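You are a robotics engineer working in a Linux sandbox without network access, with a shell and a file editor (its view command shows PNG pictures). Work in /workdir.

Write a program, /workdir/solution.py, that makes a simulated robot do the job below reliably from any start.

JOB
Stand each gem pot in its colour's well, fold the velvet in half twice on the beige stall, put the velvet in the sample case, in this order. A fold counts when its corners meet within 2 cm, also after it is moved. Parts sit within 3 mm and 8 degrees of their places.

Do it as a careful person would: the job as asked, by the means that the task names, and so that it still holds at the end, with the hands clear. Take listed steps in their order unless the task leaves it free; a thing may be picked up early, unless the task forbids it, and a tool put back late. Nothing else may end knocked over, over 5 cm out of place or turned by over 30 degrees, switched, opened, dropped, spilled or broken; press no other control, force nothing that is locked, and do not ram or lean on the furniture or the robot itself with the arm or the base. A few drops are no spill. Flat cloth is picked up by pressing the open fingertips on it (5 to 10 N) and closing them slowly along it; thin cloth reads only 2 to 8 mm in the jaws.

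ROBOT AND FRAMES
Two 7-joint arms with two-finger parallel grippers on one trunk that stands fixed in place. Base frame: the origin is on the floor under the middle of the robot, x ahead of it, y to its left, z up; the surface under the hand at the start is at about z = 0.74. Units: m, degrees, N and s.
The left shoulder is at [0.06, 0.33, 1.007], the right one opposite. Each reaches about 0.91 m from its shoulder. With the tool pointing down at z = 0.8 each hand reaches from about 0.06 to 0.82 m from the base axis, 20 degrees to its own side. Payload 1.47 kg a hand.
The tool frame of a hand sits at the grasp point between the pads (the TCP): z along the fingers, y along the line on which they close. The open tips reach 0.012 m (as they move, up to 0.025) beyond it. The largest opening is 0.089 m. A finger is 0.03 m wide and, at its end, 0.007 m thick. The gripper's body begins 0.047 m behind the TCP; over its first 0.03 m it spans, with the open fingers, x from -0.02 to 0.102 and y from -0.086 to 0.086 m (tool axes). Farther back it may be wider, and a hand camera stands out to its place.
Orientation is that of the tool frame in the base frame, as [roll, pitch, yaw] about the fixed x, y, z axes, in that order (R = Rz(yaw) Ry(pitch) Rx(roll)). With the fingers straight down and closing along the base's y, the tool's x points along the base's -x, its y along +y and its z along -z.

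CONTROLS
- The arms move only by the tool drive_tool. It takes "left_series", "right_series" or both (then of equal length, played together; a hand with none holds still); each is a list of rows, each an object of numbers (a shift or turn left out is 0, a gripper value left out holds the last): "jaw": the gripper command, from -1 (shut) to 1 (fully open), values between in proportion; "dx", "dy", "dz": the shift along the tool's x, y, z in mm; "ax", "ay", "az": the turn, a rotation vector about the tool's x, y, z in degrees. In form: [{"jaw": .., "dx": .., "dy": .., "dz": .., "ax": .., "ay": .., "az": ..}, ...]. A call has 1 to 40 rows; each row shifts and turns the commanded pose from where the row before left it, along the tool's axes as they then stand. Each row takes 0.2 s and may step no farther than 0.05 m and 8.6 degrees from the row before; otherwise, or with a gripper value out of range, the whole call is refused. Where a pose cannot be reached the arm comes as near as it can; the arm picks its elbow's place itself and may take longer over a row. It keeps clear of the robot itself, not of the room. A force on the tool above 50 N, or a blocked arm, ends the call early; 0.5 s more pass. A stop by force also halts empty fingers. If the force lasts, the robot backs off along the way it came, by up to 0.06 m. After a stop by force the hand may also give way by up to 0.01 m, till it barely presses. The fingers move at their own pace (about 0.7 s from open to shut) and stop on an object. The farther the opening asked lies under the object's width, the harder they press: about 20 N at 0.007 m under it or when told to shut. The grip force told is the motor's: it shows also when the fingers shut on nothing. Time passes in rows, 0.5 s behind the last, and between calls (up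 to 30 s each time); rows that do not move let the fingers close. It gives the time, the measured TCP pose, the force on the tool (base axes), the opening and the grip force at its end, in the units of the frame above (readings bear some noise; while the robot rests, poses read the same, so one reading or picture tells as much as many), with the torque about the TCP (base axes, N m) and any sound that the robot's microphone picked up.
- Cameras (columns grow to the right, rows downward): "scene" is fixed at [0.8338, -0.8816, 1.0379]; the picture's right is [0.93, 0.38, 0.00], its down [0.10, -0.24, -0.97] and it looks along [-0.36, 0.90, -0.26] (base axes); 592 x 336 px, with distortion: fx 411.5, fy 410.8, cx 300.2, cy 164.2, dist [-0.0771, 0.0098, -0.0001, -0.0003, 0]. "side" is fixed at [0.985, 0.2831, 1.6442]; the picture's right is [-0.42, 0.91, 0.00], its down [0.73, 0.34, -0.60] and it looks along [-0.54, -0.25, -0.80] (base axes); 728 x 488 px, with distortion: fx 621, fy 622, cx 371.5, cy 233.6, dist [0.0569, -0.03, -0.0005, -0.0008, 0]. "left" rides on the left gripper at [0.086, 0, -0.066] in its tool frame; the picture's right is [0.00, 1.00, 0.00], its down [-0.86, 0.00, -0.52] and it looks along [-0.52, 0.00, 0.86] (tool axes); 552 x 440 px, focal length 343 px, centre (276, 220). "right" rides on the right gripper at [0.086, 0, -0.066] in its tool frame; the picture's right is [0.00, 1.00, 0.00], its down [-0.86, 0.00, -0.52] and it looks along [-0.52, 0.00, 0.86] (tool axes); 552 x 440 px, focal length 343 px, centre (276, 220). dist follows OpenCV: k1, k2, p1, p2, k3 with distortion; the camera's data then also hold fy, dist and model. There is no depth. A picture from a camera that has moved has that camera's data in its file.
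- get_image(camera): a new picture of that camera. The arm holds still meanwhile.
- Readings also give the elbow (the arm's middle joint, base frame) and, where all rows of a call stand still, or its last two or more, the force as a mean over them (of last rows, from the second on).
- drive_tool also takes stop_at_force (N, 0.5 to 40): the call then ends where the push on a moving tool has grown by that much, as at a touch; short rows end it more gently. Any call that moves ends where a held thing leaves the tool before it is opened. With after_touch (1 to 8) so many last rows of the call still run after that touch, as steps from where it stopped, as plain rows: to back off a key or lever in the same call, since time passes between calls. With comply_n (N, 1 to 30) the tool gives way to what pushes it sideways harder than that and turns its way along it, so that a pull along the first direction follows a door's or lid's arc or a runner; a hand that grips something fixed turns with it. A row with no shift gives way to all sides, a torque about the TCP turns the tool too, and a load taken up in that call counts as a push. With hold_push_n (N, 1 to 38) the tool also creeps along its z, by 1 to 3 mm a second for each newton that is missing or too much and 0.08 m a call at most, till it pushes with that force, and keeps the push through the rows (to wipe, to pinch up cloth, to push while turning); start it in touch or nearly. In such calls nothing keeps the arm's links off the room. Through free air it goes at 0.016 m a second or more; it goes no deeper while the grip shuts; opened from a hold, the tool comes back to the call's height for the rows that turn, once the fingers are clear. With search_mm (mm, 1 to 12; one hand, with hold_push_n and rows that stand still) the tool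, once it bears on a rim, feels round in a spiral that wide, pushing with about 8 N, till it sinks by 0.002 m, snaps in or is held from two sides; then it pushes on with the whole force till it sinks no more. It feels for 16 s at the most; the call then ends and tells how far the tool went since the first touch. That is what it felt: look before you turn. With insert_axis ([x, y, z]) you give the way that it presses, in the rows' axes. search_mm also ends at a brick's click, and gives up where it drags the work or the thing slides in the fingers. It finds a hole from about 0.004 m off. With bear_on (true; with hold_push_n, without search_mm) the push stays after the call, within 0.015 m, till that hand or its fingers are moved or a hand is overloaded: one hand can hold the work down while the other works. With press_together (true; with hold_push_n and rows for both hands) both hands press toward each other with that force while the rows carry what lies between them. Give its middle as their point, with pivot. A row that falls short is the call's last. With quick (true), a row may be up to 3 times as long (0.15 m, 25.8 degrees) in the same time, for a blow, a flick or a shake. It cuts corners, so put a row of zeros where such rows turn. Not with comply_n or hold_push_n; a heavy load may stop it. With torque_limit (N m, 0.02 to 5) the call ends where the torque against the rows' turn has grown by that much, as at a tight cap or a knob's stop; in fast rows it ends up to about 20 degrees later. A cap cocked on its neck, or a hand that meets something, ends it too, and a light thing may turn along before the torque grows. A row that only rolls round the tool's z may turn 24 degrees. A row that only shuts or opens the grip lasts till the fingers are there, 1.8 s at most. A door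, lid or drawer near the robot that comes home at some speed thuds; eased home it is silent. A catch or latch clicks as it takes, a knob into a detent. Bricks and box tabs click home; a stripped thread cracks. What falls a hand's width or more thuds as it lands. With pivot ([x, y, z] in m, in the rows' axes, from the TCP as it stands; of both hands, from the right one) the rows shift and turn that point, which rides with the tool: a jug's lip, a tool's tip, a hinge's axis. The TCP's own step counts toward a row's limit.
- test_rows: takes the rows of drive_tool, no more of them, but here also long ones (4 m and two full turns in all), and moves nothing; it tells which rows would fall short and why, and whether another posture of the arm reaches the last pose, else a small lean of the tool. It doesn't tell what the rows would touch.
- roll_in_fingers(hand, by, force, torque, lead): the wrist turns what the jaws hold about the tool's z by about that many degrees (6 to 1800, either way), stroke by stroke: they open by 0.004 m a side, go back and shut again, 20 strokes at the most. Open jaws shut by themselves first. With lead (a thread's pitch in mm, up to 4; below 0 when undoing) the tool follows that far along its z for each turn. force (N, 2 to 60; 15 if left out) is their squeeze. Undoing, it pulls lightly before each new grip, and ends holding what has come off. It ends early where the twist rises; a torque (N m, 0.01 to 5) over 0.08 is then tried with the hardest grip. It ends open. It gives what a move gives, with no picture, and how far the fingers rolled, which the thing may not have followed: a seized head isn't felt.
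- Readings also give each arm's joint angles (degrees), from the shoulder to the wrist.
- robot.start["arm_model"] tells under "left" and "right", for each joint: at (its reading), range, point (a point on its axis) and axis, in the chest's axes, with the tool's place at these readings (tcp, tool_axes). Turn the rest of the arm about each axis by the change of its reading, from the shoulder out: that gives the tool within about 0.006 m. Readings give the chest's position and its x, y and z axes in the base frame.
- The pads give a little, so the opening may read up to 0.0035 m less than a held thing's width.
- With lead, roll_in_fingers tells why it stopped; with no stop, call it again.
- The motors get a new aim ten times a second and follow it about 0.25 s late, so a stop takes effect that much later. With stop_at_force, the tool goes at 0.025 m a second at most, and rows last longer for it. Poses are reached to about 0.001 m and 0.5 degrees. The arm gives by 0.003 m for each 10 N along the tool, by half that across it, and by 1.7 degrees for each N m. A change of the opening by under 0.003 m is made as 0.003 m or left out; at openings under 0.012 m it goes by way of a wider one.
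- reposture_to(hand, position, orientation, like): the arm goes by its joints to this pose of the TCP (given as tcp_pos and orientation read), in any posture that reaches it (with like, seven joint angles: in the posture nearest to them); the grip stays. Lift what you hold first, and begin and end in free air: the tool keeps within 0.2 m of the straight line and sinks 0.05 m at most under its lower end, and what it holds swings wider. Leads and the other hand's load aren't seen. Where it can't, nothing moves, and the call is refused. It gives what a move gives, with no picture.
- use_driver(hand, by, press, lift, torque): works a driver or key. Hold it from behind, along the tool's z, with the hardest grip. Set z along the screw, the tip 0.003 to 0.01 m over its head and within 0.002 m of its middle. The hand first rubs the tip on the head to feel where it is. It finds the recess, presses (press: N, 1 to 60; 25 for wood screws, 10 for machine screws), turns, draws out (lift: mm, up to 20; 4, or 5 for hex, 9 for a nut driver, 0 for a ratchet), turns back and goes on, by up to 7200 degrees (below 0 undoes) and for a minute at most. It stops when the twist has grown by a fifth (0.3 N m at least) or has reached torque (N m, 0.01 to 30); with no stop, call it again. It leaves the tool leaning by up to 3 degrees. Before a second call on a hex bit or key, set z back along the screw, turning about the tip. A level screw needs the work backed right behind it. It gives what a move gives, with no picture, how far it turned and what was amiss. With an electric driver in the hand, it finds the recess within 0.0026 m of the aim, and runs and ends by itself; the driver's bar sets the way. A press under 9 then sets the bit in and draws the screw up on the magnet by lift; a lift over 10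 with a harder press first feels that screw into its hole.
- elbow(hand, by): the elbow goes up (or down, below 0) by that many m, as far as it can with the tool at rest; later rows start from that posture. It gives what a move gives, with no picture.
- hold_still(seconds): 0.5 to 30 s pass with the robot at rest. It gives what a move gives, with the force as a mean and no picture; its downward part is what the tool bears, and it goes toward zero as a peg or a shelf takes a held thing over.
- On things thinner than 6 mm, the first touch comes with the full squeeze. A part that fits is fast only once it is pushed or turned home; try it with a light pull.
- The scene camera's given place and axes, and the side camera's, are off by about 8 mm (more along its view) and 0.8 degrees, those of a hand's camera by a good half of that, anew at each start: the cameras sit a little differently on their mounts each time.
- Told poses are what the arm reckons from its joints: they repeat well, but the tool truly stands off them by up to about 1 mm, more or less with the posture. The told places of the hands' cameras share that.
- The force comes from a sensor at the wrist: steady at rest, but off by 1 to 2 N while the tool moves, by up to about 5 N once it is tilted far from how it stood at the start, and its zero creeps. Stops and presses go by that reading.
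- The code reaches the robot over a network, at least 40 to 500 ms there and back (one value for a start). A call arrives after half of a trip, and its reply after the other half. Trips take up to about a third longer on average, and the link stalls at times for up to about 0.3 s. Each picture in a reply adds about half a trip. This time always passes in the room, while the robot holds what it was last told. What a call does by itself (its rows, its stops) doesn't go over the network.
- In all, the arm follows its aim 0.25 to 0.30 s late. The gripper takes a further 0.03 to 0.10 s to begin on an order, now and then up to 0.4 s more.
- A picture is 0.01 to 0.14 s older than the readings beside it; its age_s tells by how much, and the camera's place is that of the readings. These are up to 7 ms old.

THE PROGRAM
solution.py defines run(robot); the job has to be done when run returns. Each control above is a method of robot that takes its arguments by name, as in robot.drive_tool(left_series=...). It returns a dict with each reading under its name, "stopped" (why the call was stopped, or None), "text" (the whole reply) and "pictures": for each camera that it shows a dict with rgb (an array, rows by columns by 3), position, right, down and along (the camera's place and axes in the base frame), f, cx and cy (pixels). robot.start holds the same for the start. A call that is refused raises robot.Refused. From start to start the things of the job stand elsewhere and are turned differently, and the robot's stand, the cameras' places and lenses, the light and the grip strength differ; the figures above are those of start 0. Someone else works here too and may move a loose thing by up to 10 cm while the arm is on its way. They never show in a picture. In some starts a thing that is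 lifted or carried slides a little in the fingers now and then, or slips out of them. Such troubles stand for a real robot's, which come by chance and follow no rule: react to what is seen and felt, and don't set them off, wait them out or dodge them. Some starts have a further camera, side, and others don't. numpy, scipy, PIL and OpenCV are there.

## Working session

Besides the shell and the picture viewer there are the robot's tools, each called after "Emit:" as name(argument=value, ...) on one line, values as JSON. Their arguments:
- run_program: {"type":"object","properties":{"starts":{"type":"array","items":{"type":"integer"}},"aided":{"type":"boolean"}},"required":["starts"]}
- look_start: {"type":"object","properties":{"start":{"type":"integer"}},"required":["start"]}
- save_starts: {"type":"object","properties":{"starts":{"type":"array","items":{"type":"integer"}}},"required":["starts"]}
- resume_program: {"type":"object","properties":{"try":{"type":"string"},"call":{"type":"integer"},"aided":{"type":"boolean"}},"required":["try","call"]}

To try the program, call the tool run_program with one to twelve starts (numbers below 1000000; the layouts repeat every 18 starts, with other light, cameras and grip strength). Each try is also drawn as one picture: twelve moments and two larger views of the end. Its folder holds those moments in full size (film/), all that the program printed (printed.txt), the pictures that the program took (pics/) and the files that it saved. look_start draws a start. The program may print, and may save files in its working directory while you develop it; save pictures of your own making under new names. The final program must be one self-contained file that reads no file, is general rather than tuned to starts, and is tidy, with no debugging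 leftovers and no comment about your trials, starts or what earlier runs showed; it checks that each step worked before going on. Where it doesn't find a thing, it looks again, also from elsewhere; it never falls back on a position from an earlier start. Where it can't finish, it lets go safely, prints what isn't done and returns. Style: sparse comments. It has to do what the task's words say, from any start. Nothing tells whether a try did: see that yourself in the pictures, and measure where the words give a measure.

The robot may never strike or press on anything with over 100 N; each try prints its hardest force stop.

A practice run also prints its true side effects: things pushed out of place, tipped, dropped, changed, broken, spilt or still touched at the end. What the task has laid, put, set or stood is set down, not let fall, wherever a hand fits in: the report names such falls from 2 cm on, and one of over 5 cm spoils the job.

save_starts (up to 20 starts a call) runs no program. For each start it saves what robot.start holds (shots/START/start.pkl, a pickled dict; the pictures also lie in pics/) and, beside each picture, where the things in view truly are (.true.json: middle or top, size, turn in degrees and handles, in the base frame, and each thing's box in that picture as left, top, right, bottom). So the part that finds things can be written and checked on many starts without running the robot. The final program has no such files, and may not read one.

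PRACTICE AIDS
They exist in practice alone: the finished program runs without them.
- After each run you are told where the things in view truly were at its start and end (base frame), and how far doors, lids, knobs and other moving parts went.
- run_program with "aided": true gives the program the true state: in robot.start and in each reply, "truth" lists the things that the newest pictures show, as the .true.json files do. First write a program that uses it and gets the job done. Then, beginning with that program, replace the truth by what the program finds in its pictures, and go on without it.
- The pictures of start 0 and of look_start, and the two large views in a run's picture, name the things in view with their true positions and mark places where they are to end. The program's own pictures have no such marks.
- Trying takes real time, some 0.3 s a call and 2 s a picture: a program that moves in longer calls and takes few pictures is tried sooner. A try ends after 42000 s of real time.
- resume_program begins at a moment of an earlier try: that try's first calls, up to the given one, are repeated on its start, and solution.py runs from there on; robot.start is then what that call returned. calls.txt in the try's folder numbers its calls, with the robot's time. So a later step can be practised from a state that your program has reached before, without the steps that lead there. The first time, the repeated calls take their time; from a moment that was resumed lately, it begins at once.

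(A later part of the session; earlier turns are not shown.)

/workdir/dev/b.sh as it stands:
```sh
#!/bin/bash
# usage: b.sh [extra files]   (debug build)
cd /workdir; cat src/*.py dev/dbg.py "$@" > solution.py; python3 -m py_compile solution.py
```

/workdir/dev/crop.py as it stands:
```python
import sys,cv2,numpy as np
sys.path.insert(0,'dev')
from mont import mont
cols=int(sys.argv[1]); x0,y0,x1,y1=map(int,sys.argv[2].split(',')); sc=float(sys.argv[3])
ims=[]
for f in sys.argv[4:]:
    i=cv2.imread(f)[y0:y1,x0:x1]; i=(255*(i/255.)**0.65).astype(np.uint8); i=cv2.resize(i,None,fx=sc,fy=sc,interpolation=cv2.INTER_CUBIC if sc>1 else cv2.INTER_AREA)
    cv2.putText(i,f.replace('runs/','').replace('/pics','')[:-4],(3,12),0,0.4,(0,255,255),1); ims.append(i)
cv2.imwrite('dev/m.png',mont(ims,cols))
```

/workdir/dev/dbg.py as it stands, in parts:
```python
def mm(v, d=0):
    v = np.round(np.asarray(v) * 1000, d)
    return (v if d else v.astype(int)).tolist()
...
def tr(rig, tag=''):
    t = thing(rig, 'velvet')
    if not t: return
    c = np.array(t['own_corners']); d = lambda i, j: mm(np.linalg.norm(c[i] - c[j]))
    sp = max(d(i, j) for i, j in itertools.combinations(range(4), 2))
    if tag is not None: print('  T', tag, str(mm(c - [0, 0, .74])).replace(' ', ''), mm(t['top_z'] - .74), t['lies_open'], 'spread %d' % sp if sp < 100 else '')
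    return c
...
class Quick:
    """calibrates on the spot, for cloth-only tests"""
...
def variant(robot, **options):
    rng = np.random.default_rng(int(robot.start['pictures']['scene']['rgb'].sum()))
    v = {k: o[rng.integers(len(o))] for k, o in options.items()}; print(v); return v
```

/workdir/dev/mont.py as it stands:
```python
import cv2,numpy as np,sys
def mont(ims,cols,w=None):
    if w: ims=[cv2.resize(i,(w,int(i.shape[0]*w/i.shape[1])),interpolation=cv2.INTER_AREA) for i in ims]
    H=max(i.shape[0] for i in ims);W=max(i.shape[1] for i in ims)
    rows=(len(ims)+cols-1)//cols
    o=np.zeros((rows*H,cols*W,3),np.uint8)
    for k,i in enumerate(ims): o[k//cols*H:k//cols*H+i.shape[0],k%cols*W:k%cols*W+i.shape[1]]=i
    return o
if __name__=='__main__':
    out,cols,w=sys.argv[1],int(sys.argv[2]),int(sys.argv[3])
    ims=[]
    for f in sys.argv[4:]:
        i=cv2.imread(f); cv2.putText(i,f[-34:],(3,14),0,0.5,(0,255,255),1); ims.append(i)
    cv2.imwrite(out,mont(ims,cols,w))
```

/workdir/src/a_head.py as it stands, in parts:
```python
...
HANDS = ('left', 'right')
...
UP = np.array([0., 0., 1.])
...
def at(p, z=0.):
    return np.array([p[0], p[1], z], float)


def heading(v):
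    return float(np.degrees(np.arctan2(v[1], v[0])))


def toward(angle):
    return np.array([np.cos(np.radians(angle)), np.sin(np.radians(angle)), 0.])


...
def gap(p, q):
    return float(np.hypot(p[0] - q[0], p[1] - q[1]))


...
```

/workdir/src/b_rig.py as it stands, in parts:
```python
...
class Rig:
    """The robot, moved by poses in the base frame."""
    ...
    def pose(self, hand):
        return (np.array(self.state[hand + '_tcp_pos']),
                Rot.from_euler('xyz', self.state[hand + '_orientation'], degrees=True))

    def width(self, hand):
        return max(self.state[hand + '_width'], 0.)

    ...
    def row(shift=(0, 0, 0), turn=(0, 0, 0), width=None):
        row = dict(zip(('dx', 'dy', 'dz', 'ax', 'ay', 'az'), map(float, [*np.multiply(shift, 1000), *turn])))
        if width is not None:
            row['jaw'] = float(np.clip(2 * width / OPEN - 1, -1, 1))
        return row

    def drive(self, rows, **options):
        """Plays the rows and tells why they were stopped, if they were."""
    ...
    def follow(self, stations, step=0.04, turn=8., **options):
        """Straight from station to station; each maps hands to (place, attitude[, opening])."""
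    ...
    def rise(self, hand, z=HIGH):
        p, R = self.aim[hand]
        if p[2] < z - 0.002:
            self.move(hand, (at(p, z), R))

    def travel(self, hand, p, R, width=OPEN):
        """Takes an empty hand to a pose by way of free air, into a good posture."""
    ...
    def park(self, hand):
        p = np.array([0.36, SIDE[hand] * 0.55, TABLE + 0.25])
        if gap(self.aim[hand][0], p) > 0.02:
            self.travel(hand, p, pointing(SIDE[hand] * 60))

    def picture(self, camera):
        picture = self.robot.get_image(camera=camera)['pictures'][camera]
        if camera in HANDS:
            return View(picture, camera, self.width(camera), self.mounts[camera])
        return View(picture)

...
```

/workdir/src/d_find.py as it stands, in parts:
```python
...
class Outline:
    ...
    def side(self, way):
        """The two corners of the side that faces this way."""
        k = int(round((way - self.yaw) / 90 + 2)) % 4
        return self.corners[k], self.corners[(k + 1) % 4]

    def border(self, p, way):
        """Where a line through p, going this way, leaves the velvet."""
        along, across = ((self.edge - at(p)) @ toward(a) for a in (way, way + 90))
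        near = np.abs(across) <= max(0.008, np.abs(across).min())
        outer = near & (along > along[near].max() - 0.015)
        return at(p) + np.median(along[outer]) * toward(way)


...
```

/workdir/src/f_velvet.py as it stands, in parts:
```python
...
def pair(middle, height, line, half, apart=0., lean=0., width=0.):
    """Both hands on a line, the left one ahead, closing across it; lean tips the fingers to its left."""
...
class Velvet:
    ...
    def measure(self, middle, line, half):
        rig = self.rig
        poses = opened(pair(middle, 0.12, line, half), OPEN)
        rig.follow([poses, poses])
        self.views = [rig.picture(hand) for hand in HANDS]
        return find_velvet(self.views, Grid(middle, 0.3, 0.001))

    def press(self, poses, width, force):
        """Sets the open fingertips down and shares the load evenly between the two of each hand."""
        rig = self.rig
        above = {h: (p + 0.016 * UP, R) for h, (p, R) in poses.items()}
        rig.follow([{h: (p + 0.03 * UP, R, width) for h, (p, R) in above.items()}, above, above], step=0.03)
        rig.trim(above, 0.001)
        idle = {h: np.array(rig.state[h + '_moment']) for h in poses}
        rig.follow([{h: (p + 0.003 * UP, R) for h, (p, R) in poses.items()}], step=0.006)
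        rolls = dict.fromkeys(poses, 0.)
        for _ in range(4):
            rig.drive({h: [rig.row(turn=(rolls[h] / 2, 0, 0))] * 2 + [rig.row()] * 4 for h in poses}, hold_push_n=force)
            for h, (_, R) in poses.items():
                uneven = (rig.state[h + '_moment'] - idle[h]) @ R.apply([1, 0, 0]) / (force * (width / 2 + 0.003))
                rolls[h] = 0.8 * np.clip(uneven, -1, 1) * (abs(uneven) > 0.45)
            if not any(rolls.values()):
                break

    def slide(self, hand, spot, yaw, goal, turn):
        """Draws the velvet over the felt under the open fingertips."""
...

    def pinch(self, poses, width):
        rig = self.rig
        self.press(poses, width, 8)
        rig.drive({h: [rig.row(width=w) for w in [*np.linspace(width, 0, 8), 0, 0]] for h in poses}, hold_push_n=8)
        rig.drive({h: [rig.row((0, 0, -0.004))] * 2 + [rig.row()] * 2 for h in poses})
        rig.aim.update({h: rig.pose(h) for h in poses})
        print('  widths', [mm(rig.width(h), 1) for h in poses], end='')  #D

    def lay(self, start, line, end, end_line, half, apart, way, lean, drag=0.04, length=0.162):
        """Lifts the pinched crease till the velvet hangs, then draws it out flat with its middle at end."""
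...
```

Emit:
run_program(starts=[7,25,43,61,79,97], aided=true)

```text
start 7: the program ran to its end; ended at 119 s after 58 calls; force stops 0; side effects: none; picture: runs/028_start7/film.png
truly, at the start (base frame, m): red gem pot middle [0.553, -0.074, 0.757], turned -138.0 degrees; yellow gem pot middle [0.466, -0.109, 0.757], turned 13.0 degrees; green gem pot middle [0.491, -0.2, 0.757], turned -8.0 degrees; blue gem pot middle [0.371, -0.101, 0.757], turned 75.0 degrees; black gem pot middle [0.612, -0.198, 0.757], turned -77.0 degrees; velvet middle [0.481, 0.211, 0.74], its own corners [[0.383, 0.426, 0.741], [0.272, 0.122, 0.741], [0.573, 0.006, 0.741], [0.684, 0.309, 0.741]], 100% lying open; beige stall top [0.585, -0.04, 0.74], turned -90.0 degrees; sample case top [0.48, -0.355, 0.746], turned -90.0 degrees; sample case middle [0.448, -0.355, 0.755], turned -90.0 degrees
truly, at the end (base frame, m): red gem pot middle [0.553, -0.074, 0.757], turned -138.0 degrees; yellow gem pot middle [0.466, -0.109, 0.757], turned 13.0 degrees; green gem pot middle [0.491, -0.2, 0.757], turned -8.0 degrees; blue gem pot middle [0.371, -0.101, 0.757], turned 75.0 degrees; black gem pot middle [0.612, -0.198, 0.757], turned -77.0 degrees; velvet middle [0.58, 0.153, 0.75], its own corners [[0.698, 0.265, 0.741], [0.587, 0.137, 0.741], [0.653, 0.056, 0.741], [0.657, 0.047, 0.741]], 36% lying open; beige stall top [0.585, -0.04, 0.74], turned -90.0 degrees; sample case top [0.48, -0.355, 0.746], turned -90.0 degrees; bracelet roll middle [0.87, -0.04, 0.776], turned -91.0 degrees; bracelet roll middle [0.87, 0.35, 0.776], turned -89.0 degrees; sample case middle [0.448, -0.355, 0.755], turned -90.0 degrees
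{'rot': -1, 'lean': 30, 'n2': 0.034, 'w2': 0.042}
  widths [1.9, 1.9] | hang o[-3,-7] l[-7,-7] | laid o[0,-3] l[-8,-7] | free o[0,-3] l[-8,-6] top 16
 | slid o[1,-3] l[-8,-7] | free o[1,-3] l[-8,-7] top 16
  whole True [157, 324, 150, 319] mid err [-1, 2] half 53 tilt 1.5
  widths [1.9, 1.9] | hang o[-26,-20] l[-233,-84] | laid o[-59,58] l[-212,-85] | free o[-60,59] l[-214,-86] top 35

start 25: the program ran to its end; ended at 129 s after 59 calls; force stops 0; side effects: none; picture: runs/028_start25/film.png
truly, at the start (base frame, m): red gem pot middle [0.553, -0.074, 0.757], turned -138.0 degrees; yellow gem pot middle [0.466, -0.109, 0.757], turned 13.0 degrees; green gem pot middle [0.491, -0.2, 0.757], turned -8.0 degrees; blue gem pot middle [0.371, -0.101, 0.757], turned 75.0 degrees; black gem pot middle [0.612, -0.199, 0.757], turned -77.0 degrees; velvet middle [0.481, 0.211, 0.74], its own corners [[0.383, 0.426, 0.741], [0.272, 0.122, 0.741], [0.573, 0.005, 0.741], [0.684, 0.309, 0.741]], 100% lying open; beige stall top [0.585, -0.04, 0.74], turned -90.0 degrees; sample case top [0.48, -0.355, 0.746], turned -90.0 degrees; sample case middle [0.448, -0.355, 0.755], turned -90.0 degrees
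truly, at the end (base frame, m): red gem pot middle [0.553, -0.074, 0.757], turned -138.0 degrees; yellow gem pot middle [0.466, -0.109, 0.757], turned 13.0 degrees; green gem pot middle [0.491, -0.2, 0.757], turned -8.0 degrees; blue gem pot middle [0.371, -0.101, 0.757], turned 75.0 degrees; black gem pot middle [0.612, -0.199, 0.757], turned -77.0 degrees; velvet middle [0.584, 0.147, 0.754], its own corners [[0.686, 0.222, 0.741], [0.564, 0.194, 0.741], [0.653, 0.045, 0.741], [0.656, 0.037, 0.741]], 33% lying open; beige stall top [0.585, -0.04, 0.74], turned -90.0 degrees; sample case top [0.48, -0.355, 0.746], turned -90.0 degrees; bracelet roll middle [0.87, -0.04, 0.776], turned -91.0 degrees; bracelet roll middle [0.87, 0.35, 0.776], turned -89.0 degrees; sample case middle [0.448, -0.355, 0.755], turned -90.0 degrees
{'rot': -1, 'lean': 30, 'n2': 0.025, 'w2': 0.042}
  widths [2.0, 2.0] | hang o[-5,-7] l[-7,-5] | laid o[0,-3] l[-7,-6] | free o[0,-3] l[-7,-6] top 16
 | slid o[1,-3] l[-8,-6] | free o[1,-3] l[-8,-6] top 16
  whole True [154, 324, 149, 319] mid err [-2, 4] half 56 tilt 1.2
  widths [2.0, 2.0] | hang o[-26,-20] l[-182,-144] | laid s[55,-69,6,9] t[93,75,-80,-88] SP 186 | free s[55,-69,6,9] t[93,76,-80,-89] SP 187 top 46

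start 43: the program ran to its end; ended at 124 s after 60 calls; force stops 0; side effects: none; picture: runs/028_start43/film.png
truly, at the start (base frame, m): red gem pot middle [0.553, -0.074, 0.757], turned -138.0 degrees; yellow gem pot middle [0.466, -0.109, 0.757], turned 13.0 degrees; green gem pot middle [0.491, -0.2, 0.757], turned -8.0 degrees; blue gem pot middle [0.371, -0.101, 0.757], turned 75.0 degrees; black gem pot middle [0.612, -0.199, 0.757], turned -77.0 degrees; velvet middle [0.481, 0.211, 0.74], its own corners [[0.383, 0.426, 0.741], [0.272, 0.122, 0.741], [0.573, 0.005, 0.741], [0.684, 0.309, 0.741]], 100% lying open; beige stall top [0.585, -0.04, 0.74], turned -90.0 degrees; sample case top [0.48, -0.355, 0.746], turned -90.0 degrees; sample case middle [0.448, -0.355, 0.755], turned -90.0 degrees
truly, at the end (base frame, m): red gem pot middle [0.553, -0.074, 0.757], turned -138.0 degrees; yellow gem pot middle [0.466, -0.109, 0.757], turned 13.0 degrees; green gem pot middle [0.491, -0.2, 0.757], turned -8.0 degrees; blue gem pot middle [0.371, -0.101, 0.757], turned 75.0 degrees; black gem pot middle [0.612, -0.199, 0.757], turned -77.0 degrees; velvet middle [0.593, 0.056, 0.752], its own corners [[0.595, -0.003, 0.741], [0.658, 0.02, 0.741], [0.647, 0.177, 0.742], [0.637, 0.16, 0.741]], 34% lying open; beige stall top [0.585, -0.04, 0.74], turned -90.0 degrees; sample case top [0.48, -0.355, 0.746], turned -90.0 degrees; bracelet roll middle [0.87, -0.04, 0.776], turned -91.0 degrees; bracelet roll middle [0.87, 0.35, 0.776], turned -89.0 degrees; sample case middle [0.448, -0.355, 0.755], turned -90.0 degrees
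{'rot': 1, 'lean': 30, 'n2': 0.025, 'w2': 0.036}
  widths [2.0, 2.0] | hang o[-4,-6] l[-7,-7] | laid o[0,-2] l[-7,-7] | free o[0,-2] l[-7,-7] top 16
 | slid o[1,-1] l[-7,-7] | free o[1,-1] l[-7,-7] top 16
  whole True [150, 318, 158, 326] mid err [-1, -2] half 57 tilt 1.0
  widths [2.0, 1.7] | hang o[-24,-23] l[153,136] | laid s[-47,18,20,9] t[-88,-70,87,71] SP 187 | free s[-47,18,20,9] t[-88,-70,87,71] SP 187 top 46

start 61: the program ran to its end; ended at 134 s after 61 calls; force stops 0; side effects: none; picture: runs/028_start61/film.png
truly, at the start (base frame, m): red gem pot middle [0.553, -0.074, 0.757], turned -138.0 degrees; yellow gem pot middle [0.466, -0.109, 0.757], turned 13.0 degrees; green gem pot middle [0.491, -0.2, 0.757], turned -8.0 degrees; blue gem pot middle [0.371, -0.101, 0.757], turned 75.0 degrees; black gem pot middle [0.612, -0.199, 0.757], turned -77.0 degrees; velvet middle [0.481, 0.211, 0.74], its own corners [[0.383, 0.426, 0.741], [0.272, 0.122, 0.741], [0.573, 0.005, 0.741], [0.684, 0.309, 0.741]], 100% lying open; beige stall top [0.585, -0.04, 0.74], turned -90.0 degrees; sample case top [0.48, -0.355, 0.746], turned -90.0 degrees; sample case middle [0.448, -0.355, 0.755], turned -90.0 degrees
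truly, at the end (base frame, m): red gem pot middle [0.553, -0.074, 0.757], turned -138.0 degrees; yellow gem pot middle [0.466, -0.109, 0.757], turned 13.0 degrees; green gem pot middle [0.491, -0.2, 0.757], turned -8.0 degrees; blue gem pot middle [0.371, -0.101, 0.757], turned 75.0 degrees; black gem pot middle [0.612, -0.199, 0.757], turned -77.0 degrees; velvet middle [0.587, 0.05, 0.749], its own corners [[0.614, 0.082, 0.74], [0.679, -0.021, 0.748], [0.645, 0.166, 0.743], [0.641, 0.157, 0.741]], 33% lying open; beige stall top [0.585, -0.04, 0.74], turned -90.0 degrees; sample case top [0.48, -0.355, 0.746], turned -90.0 degrees; bracelet roll middle [0.87, -0.04, 0.776], turned -91.0 degrees; bracelet roll middle [0.87, 0.35, 0.776], turned -89.0 degrees; sample case middle [0.448, -0.355, 0.755], turned -90.0 degrees
{'rot': 1, 'lean': 30, 'n2': 0.025, 'w2': 0.042}
  widths [2.0, 2.0] | hang o[-4,-5] l[-7,-7] | laid o[0,-3] l[-7,-6] | free o[0,-3] l[-7,-6] top 16
 | slid o[0,-3] l[-7,-6] | free o[0,-3] l[-7,-6] top 16
  whole True [150, 317, 156, 328] mid err [1, -2] half 56 tilt 0.8
  widths [2.0, 2.0] | hang s[11,11,-14,-8] t[-23,-117,70,70] SP 192 | laid s[-32,24,6,2] t[-11,-119,69,61] SP 189 | free s[-32,24,6,2] t[-11,-120,70,61] SP 190 top 35

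start 79: the program ran to its end; ended at 127 s after 60 calls; force stops 0; side effects: none; picture: runs/028_start79/film.png
truly, at the start (base frame, m): red gem pot middle [0.553, -0.074, 0.757], turned -138.0 degrees; yellow gem pot middle [0.466, -0.109, 0.757], turned 13.0 degrees; green gem pot middle [0.491, -0.2, 0.757], turned -8.0 degrees; blue gem pot middle [0.371, -0.101, 0.757], turned 75.0 degrees; black gem pot middle [0.612, -0.199, 0.757], turned -77.0 degrees; velvet middle [0.481, 0.211, 0.74], its own corners [[0.383, 0.426, 0.741], [0.272, 0.122, 0.741], [0.573, 0.005, 0.741], [0.684, 0.309, 0.741]], 100% lying open; beige stall top [0.585, -0.04, 0.74], turned -90.0 degrees; sample case top [0.48, -0.355, 0.746], turned -90.0 degrees; sample case middle [0.448, -0.355, 0.755], turned -90.0 degrees
truly, at the end (base frame, m): red gem pot middle [0.553, -0.074, 0.757], turned -138.0 degrees; yellow gem pot middle [0.466, -0.109, 0.757], turned 13.0 degrees; green gem pot middle [0.491, -0.2, 0.757], turned -8.0 degrees; blue gem pot middle [0.371, -0.101, 0.757], turned 75.0 degrees; black gem pot middle [0.612, -0.199, 0.757], turned -77.0 degrees; velvet middle [0.593, 0.051, 0.749], its own corners [[0.654, 0.008, 0.741], [0.683, 0.086, 0.741], [0.647, 0.161, 0.743], [0.645, 0.15, 0.741]], 35% lying open; beige stall top [0.585, -0.04, 0.74], turned -90.0 degrees; sample case top [0.48, -0.355, 0.746], turned -90.0 degrees; bracelet roll middle [0.87, -0.04, 0.776], turned -91.0 degrees; bracelet roll middle [0.87, 0.35, 0.776], turned -89.0 degrees; sample case middle [0.448, -0.355, 0.755], turned -90.0 degrees
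{'rot': 1, 'lean': 30, 'n2': 0.034, 'w2': 0.036}
  widths [2.0, 2.0] | hang o[-4,-7] l[-6,-6] | laid o[-1,-2] l[-6,-6] | free o[-2,-2] l[-6,-5] top 16
 | slid o[-1,-1] l[-6,-5] | free o[-1,-1] l[-6,-5] top 17
  whole True [152, 317, 156, 326] mid err [2, -1] half 52 tilt 0.6
  widths [2.0, 1.6] | hang s[11,11,-12,-9] t[-96,-9,56,49] SP 165 | laid s[-12,24,-5,-7] t[-93,-17,60,50] SP 153 | free s[-11,24,-5,-8] t[-93,-17,60,50] SP 153 top 38

start 97: the program ran to its end; ended at 127 s after 60 calls; force stops 0; side effects: none; picture: runs/028_start97/film.png
truly, at the start (base frame, m): red gem pot middle [0.553, -0.074, 0.757], turned -138.0 degrees; yellow gem pot middle [0.466, -0.109, 0.757], turned 13.0 degrees; green gem pot middle [0.491, -0.2, 0.757], turned -8.0 degrees; blue gem pot middle [0.371, -0.101, 0.757], turned 75.0 degrees; black gem pot middle [0.612, -0.199, 0.757], turned -77.0 degrees; velvet middle [0.481, 0.211, 0.74], its own corners [[0.383, 0.426, 0.741], [0.272, 0.122, 0.741], [0.573, 0.005, 0.741], [0.684, 0.309, 0.741]], 100% lying open; beige stall top [0.585, -0.04, 0.74], turned -90.0 degrees; sample case top [0.48, -0.355, 0.746], turned -90.0 degrees; sample case middle [0.448, -0.355, 0.755], turned -90.0 degrees
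truly, at the end (base frame, m): red gem pot middle [0.553, -0.074, 0.757], turned -138.0 degrees; yellow gem pot middle [0.466, -0.109, 0.757], turned 13.0 degrees; green gem pot middle [0.491, -0.2, 0.757], turned -8.0 degrees; blue gem pot middle [0.371, -0.101, 0.757], turned 75.0 degrees; black gem pot middle [0.612, -0.199, 0.757], turned -77.0 degrees; velvet middle [0.584, 0.155, 0.749], its own corners [[0.684, 0.192, 0.741], [0.552, 0.21, 0.741], [0.656, 0.054, 0.741], [0.658, 0.036, 0.741]], 35% lying open; beige stall top [0.585, -0.04, 0.74], turned -90.0 degrees; sample case top [0.48, -0.355, 0.746], turned -90.0 degrees; bracelet roll middle [0.87, -0.04, 0.776], turned -91.0 degrees; bracelet roll middle [0.87, 0.35, 0.776], turned -89.0 degrees; sample case middle [0.448, -0.355, 0.755], turned -90.0 degrees
{'rot': -1, 'lean': 30, 'n2': 0.025, 'w2': 0.036}
  widths [2.0, 2.0] | hang o[-4,-4] l[-8,-7] | laid o[1,-2] l[-7,-7] | free o[1,-2] l[-7,-7] top 16
   astray left [502, 121, 870] [-2, 0, -40] 0.4
   STOP 80.2 stopped in row 3 (left hand): the held thing left the tool; the commanded pose is now the measured one
 | slid o[1,-2] l[-7,-8] | free o[1,-2] l[-7,-8] top 16
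  whole True [157, 324, 148, 319] mid err [0, 2] half 58 tilt 1.3
  widths [2.0, 2.0] | hang o[-24,-19] l[-124,-172] | laid o[-39,90] l[-153,-163] | free o[-39,90] l[-153,-164] top 34
```

```bash
cd /workdir; python3 dev/crop.py 4 130,170,422,380 1.6 $(for s in 7 25 97; do ls runs/028_start$s/pics/*right.png | tail -2 | head -1; done; for s in 43 61 79; do ls runs/028_start$s/pics/*left.png | tail -2 | head -1; done; for s in 43 61 79; do ls runs/025_start$s/pics/*left.png | tail -2 | head -1; done; ls runs/026_start25/pics/068_right.png runs/026_start7/pics/068_right.png runs/026_start43/pics/067_left.png); grep -o "widths [^|]*" runs/025_start{43,61,79}/printed.txt | cut -c1-70; cut -c1-110 runs/028_start7/log.txt | sed -n 1,22p
```

```text
runs/025_start43/printed.txt:widths [2.0, 2.0] 
runs/025_start43/printed.txt:widths [2.5, 2.8]   astray left [358, 182
runs/025_start61/printed.txt:widths [2.0, 2.0] 
runs/025_start61/printed.txt:widths [2.0, 2.7] 
runs/025_start79/printed.txt:widths [2.0, 2.0] 
runs/025_start79/printed.txt:widths [2.3, 4.9]   astray left [358, 181
4.3 left 2 [502, 466, 854] [0.4, 0.2, 0.1] 89 {}
5.4 left 1 [501, 466, 870] [-0.6, -0.1, 0.2] 89 {}
12.9 right 2 [501, -84, 854] [0.2, -0.1, 0.2] 89 {}
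14.0 right 1 [501, -84, 870] [-0.1, -0.2, 0.4] 89 {}
25.8 left 2 [522, 339, 885] [-0.3, 0.5, -0.3] 89 {}
25.8 right 2 [434, 94, 885] [0.2, 0.5, 0.1] 89 {}
28.3 left 6 [525, 348, 780] [0.1, 0.5, -0.5] 40 {}
28.3 right 6 [427, 73, 780] [0.4, -0.7, -0.3] 40 {}
29.5 left 3 [525, 346, 768] [-0.3, -1.0, 0.4] 40 {}
29.5 right 3 [426, 74, 768] [-0.7, 0.9, -0.1] 40 {}
31.4 left 6 [526, 347, 765] [0.8, -0.8, -2.6] 41 {'hold_push_n': 8}
31.4 right 6 [426, 75, 765] [0.1, 1.9, -2.4] 40 {'hold_push_n': 8}
33.3 left 6 [526, 346, 765] [0.3, -0.2, 0.0] 41 {'hold_push_n': 8}
33.3 right 6 [426, 75, 765] [0.1, 0.0, 0.0] 40 {'hold_push_n': 8}
37.3 left 10 [527, 347, 766] [1.3, 0.3, 0.8] 2 {'hold_push_n': 8}
37.3 right 10 [427, 76, 766] [0.6, 0.7, 0.6] 2 {'hold_push_n': 8}
38.8 left 4 [524, 347, 769] [-3.1, 0.4, -5.2] 2 {}
38.8 right 4 [425, 74, 769] [-1.7, -1.7, -5.0] 2 {}
44.7 left 26 [643, 325, 932] [1.3, -0.3, 0.3] 2 {}
44.7 right 26 [668, 35, 930] [1.0, -0.1, -1.3] 2 {}
49.5 left 20 [455, 308, 774] [0.8, -0.6, 0.7] 2 {}
49.5 right 20 [480, 18, 772] [0.4, -0.2, -1.3] 2 {}
```

View /workdir/dev/m.png

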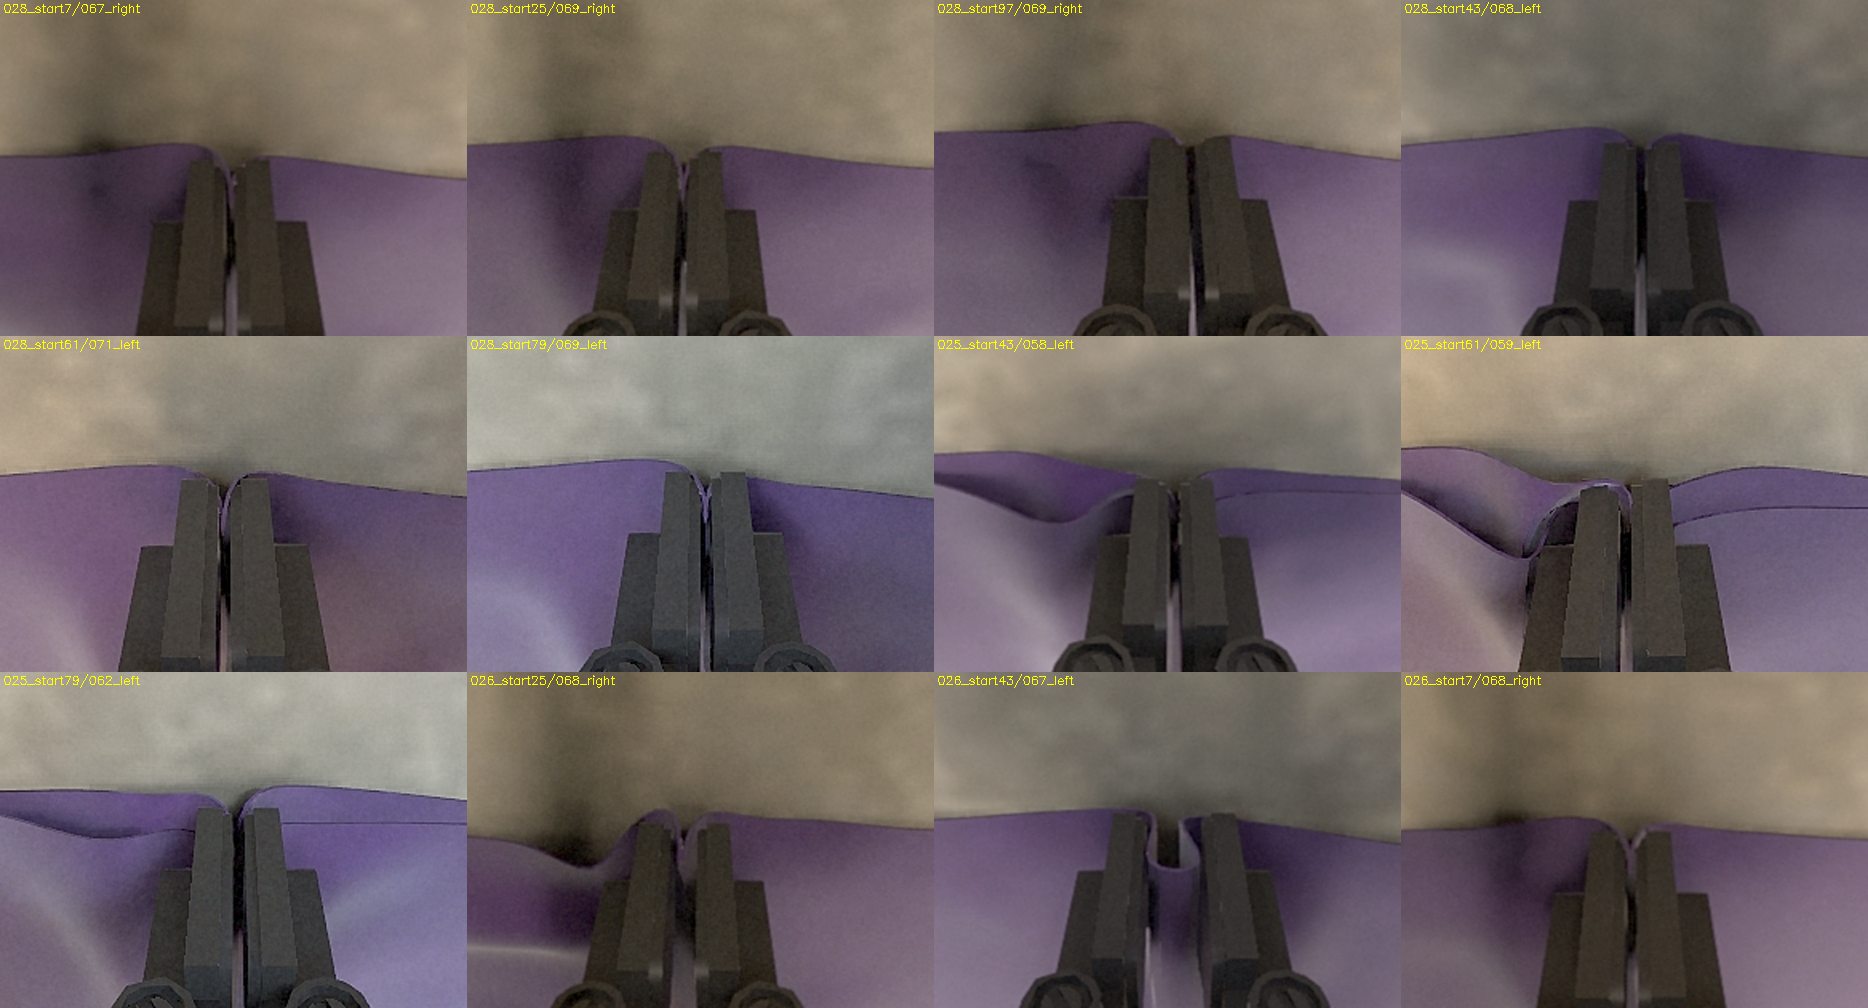

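```bash
cd /workdir && sed -n 44,54p runs/028_start7/calls.txt | cut -c1-60; cut -c1-110 runs/028_start7/log.txt | tail -16; cat > dev/r3.py <<'E'
def run(robot):
    rig = Rig(robot)
    for dz in (5, 5, 10, 10, 15, 15, 20, 30, 40):
        rig.follow([{h: (rig.aim[h][0] + dz / 1000 * UP, rig.aim[h][1]) for h in HANDS}], step=0.003)
        print(dz, [(mm(rig.width(h), 1), rig.state[h + '_wrist_force'], rig.state[h + '_grasp_force']) for h in HANDS], end='')
        rig.picture('right'); tr(rig)
E
dev/b.sh dev/r3.py
```

```text
44 89.4 s get_image
45 89.7 s get_image
46 91.9 s drive_tool
47 93.3 s drive_tool
48 96.0 s drive_tool
49 102.8 s drive_tool
50 104.3 s drive_tool
51 104.4 s get_image
52 104.7 s get_image
53 109.6 s drive_tool
54 114.3 s drive_tool
93.3 left 3 [496, 166, 767] [-0.4, 0.5, -0.2] 42 {}
93.3 right 3 [514, 57, 767] [0.1, -0.3, -0.1] 42 {}
96.0 left 6 [498, 164, 766] [1.3, -1.1, -1.4] 43 {'hold_push_n': 8}
96.0 right 6 [516, 59, 766] [2.1, 2.0, -1.4] 42 {'hold_push_n': 8}
102.8 left 10 [498, 164, 767] [-0.1, -0.7, 0.9] 2 {'hold_push_n': 8}
102.8 right 10 [516, 59, 767] [0.0, -0.4, 0.9] 2 {'hold_push_n': 8}
104.3 left 4 [496, 165, 770] [-1.6, 0.8, -4.5] 2 {}
104.3 right 4 [514, 58, 769] [-2.4, -0.6, -5.9] 2 {}
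109.6 left 21 [681, 164, 931] [1.8, -0.4, -0.3] 2 {}
109.6 right 21 [690, 56, 932] [0.7, 0.2, 0.6] 2 {}
114.3 left 20 [492, 148, 774] [0.1, -0.3, 0.0] 2 {}
114.3 right 20 [502, 39, 775] [0.1, 0.0, 1.2] 2 {}
116.7 left 8 [452, 146, 821] [0.3, 0.8, -0.5] 40 {}
116.7 right 8 [462, 35, 822] [-0.1, -0.2, 0.1] 39 {}
118.5 left 5 [564, 180, 885] [1.1, -0.2, -0.3] 89 {}
118.5 right 5 [577, 20, 885] [0.4, -0.6, 0.2] 89 {}
```

Emit:
resume_program(try="028_start7", call=50, aided=true)

```text
start 7: the program ran to its end; ended at 124 s after 18 calls; force stops 0; side effects: viewing cloth is still touched; picture: runs/029_start7/film.png
truly, at the start (base frame, m): red gem pot middle [0.553, -0.074, 0.757], turned -138.0 degrees; yellow gem pot middle [0.466, -0.109, 0.757], turned 13.0 degrees; green gem pot middle [0.491, -0.2, 0.757], turned -8.0 degrees; blue gem pot middle [0.371, -0.101, 0.757], turned 75.0 degrees; black gem pot middle [0.612, -0.198, 0.757], turned -77.0 degrees; velvet middle [0.481, 0.211, 0.74], its own corners [[0.383, 0.426, 0.741], [0.272, 0.122, 0.741], [0.573, 0.006, 0.741], [0.684, 0.309, 0.741]], 100% lying open; beige stall top [0.585, -0.04, 0.74], turned -90.0 degrees; sample case top [0.48, -0.355, 0.746], turned -90.0 degrees; sample case middle [0.448, -0.355, 0.755], turned -90.0 degrees
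truly, at the end (base frame, m): red gem pot middle [0.553, -0.074, 0.757], turned -138.0 degrees; yellow gem pot middle [0.466, -0.109, 0.757], turned 13.0 degrees; green gem pot middle [0.491, -0.2, 0.757], turned -8.0 degrees; blue gem pot middle [0.371, -0.101, 0.757], turned 75.0 degrees; black gem pot middle [0.612, -0.198, 0.757], turned -77.0 degrees; velvet middle [0.5, 0.154, 0.814], its own corners [[0.595, 0.156, 0.741], [0.432, 0.118, 0.741], [0.501, 0.063, 0.747], [0.524, 0.063, 0.75]], 18% lying open; beige stall top [0.585, -0.04, 0.74], turned -90.0 degrees; sample case top [0.48, -0.355, 0.746], turned -90.0 degrees; bracelet roll middle [0.87, -0.04, 0.776], turned -91.0 degrees; bracelet roll middle [0.87, 0.35, 0.776], turned -89.0 degrees
5 [(1.9, [0.3, -2.2, 0.2], 27.7), (1.9, [-0.3, 2.0, -0.2], 27.8)]  T  [[675,87,1],[375,35,1],[374,34,2],[656,72,1]] 30 0.47 
5 [(1.9, [0.3, -2.4, 0.2], 28.1), (1.9, [-0.3, 2.3, -0.2], 27.8)]  T  [[675,87,1],[375,35,1],[374,34,3],[656,72,1]] 34 0.47 
10 [(1.9, [0.6, -2.9, 0.2], 27.8), (1.9, [-0.5, 2.8, -0.2], 27.7)]  T  [[675,88,1],[374,36,1],[377,35,2],[654,72,1]] 43 0.47 
10 [(1.9, [0.5, -2.4, 0.2], 27.7), (1.9, [-0.6, 2.5, -0.4], 27.8)]  T  [[675,89,1],[374,37,1],[381,35,2],[650,70,1]] 52 0.47 
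15 [(1.9, [0.4, -2.9, -0.1], 27.6), (1.9, [-0.3, 2.8, -0.2], 27.9)]  T  [[675,93,1],[375,40,1],[388,36,2],[642,69,1]] 67 0.46 
15 [(1.9, [0.5, -3.4, 0.1], 28.3), (1.9, [-0.5, 3.4, -0.2], 27.9)]  T  [[671,97,1],[380,45,1],[396,39,3],[634,69,1]] 82 0.44 
20 [(1.9, [0.5, -3.1, 0.2], 27.9), (1.9, [-0.5, 2.9, -0.3], 28.1)]  T  [[656,97,1],[393,49,1],[414,39,2],[617,68,1]] 102 0.39 
30 [(1.9, [0.6, -2.6, 0.1], 27.9), (1.9, [-0.3, 2.3, -0.4], 27.8)]  T  [[622,102,1],[419,64,1],[453,45,1],[581,64,1]] 131 0.3 
40 [(1.9, [0.0, -0.7, 0.2], 28.4), (1.9, [0.0, 0.6, -0.3], 27.4)]  T  [[595,156,1],[432,118,1],[499,62,8],[528,63,10]] 170 0.18
```

```bash
cd /workdir; python3 dev/crop.py 3 0,150,552,440 1.1 runs/029*/pics/*right.png
```

```text
(no output)
```

View /workdir/dev/m.png

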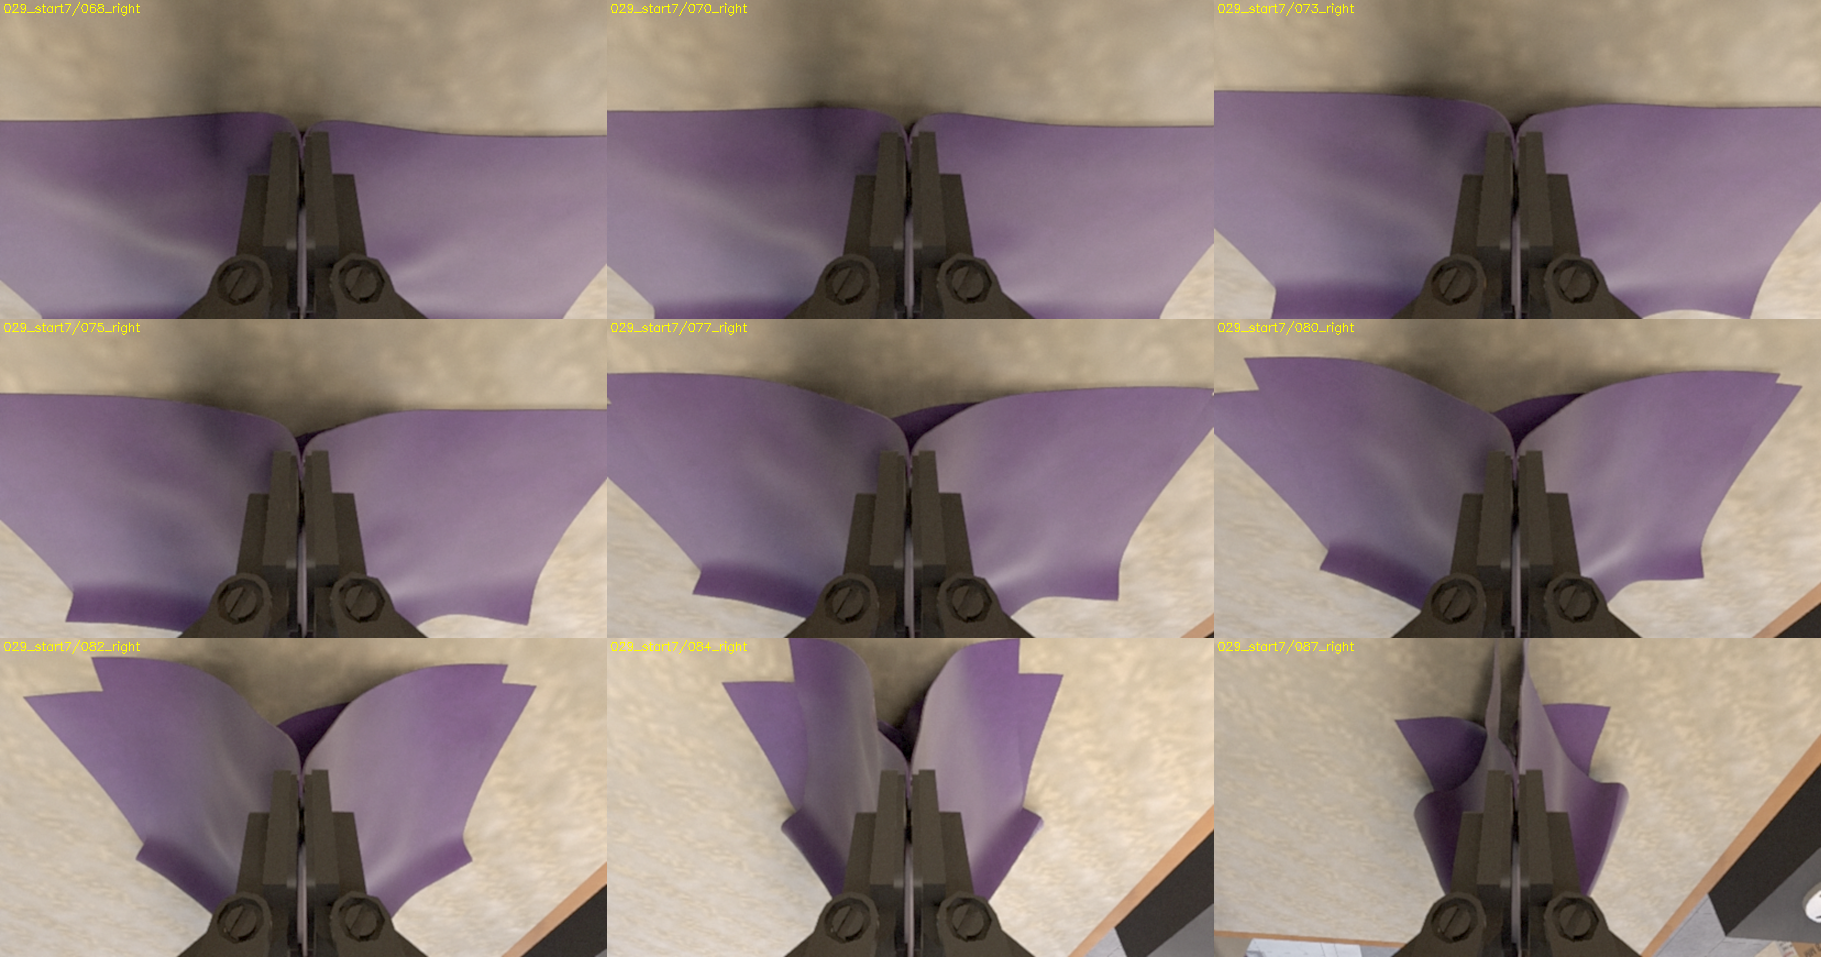

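```bash
cd /workdir && python3 - <<'E'
s=open('src/f_velvet.py').read()
s=s.replace("def pinch(self, poses, width):","def pinch(self, poses, width, force=8):").replace("self.press(poses, width, 8)","self.press(poses, width, force)").replace("for h in poses}, hold_push_n=8)","for h in poses}, hold_push_n=force)")
open('src/f_velvet.py','w').write(s)
E
cat > dev/r4.py <<'E'
def fold_one(rig, V, way, rot):
    A, B, C, D = tr(rig, None); mid = at((A + C) / 2); line = heading(A - B)
    for h, (p, R) in pair(mid, 0.12, line, 0.13).items(): rig.travel(h, p, R)
    o = V.measure(mid, line, 0.13)
    l, r = (o.border(np.mean(o.side(a), 0), a) for a in (line, line + 180)); line = heading(l - r); half = gap(l, r) / 2 - 0.016
    V.pinch(pair((l + r) / 2, 0, line, half, width=0.04), 0.04)
    c = np.array([0.54 if way < 0 else 0.42, 0.17, 0]); end = 95
    V.lay((l + r) / 2, line, c, end, half, 0, way, 30)
    o = V.measure(c, end, 0.13)
    rig.park('right')
    c2 = np.array([0.50, 0.12, 0])
    V.slide('left', o.middle, end - 90, c2, 90 * rot); rig.rise('left')
    for h, (p, R) in pair(c2, 0.12, end, 0.09).items(): rig.travel(h, p, R)
    return c2, end
def run(robot):
    rig = Rig(robot); V = Velvet(Quick(rig))
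    k = variant(robot, way=[1, -1]); rot = -1
    c2, end = fold_one(rig, V, k['way'], rot)
    rng = np.random.default_rng(int(robot.start['pictures']['left']['rgb'].sum()))
    def L():
        A, B, C, D = tr(rig, None); x = np.array([gap(A, B), gap(C, D)]); return x[::-k['way']]
    for j in (0, 6, -6, 3, -3):
        o = V.measure(c2, end, 0.09); L0 = L()
        w, f, n = rng.choice([0.04, 0.046, 0.052]), rng.choice([5, 12, 22]), rng.choice([0.016, 0.028])
        t = 0.5 + j / 18
        (a, b), (c, d) = o.side(end), o.side(end + 180)
        l, r = o.border(a + t * (b - a), end), o.border(d + t * (c - d), end + 180); line = heading(l - r)
        nl, nr = (n, 0.05 - n if n > 0.02 else 0.028)[::-rot * k['way']]
        l, r = l - nl * toward(line), r + nr * toward(line); half = gap(l, r) / 2
        print(j, 'w', w, 'f', f, 'n', n, end='')
        P = pair((l + r) / 2, 0, line, half, 6, width=w)
        V.pinch(P, w, float(f)); rig.picture(HANDS[rot * k['way'] > 0]); L1 = L()
        rig.follow([{h: (rig.aim[h][0] + 0.05 * UP, rig.aim[h][1]) for h in HANDS}], step=0.01); rig.picture(HANDS[rot * k['way'] > 0])
        print(' bottom/top', mm(L0 - L1), mm(L1 - L()))
        rig.follow([{h: (rig.aim[h][0] - 0.051 * UP, rig.aim[h][1]) for h in HANDS}], step=0.01)
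        rig.drive({h: [rig.row()] * 3 + [rig.row(width=x) for x in np.linspace(0.013, w + 0.003, 5)] for h in HANDS}, hold_push_n=6)
        rig.drive({h: [rig.row((0, 0, -0.01))] * 4 for h in HANDS}); rig.aim.update({h: rig.pose(h) for h in HANDS})
E
dev/b.sh dev/r4.py
```

```text
(no output)
```

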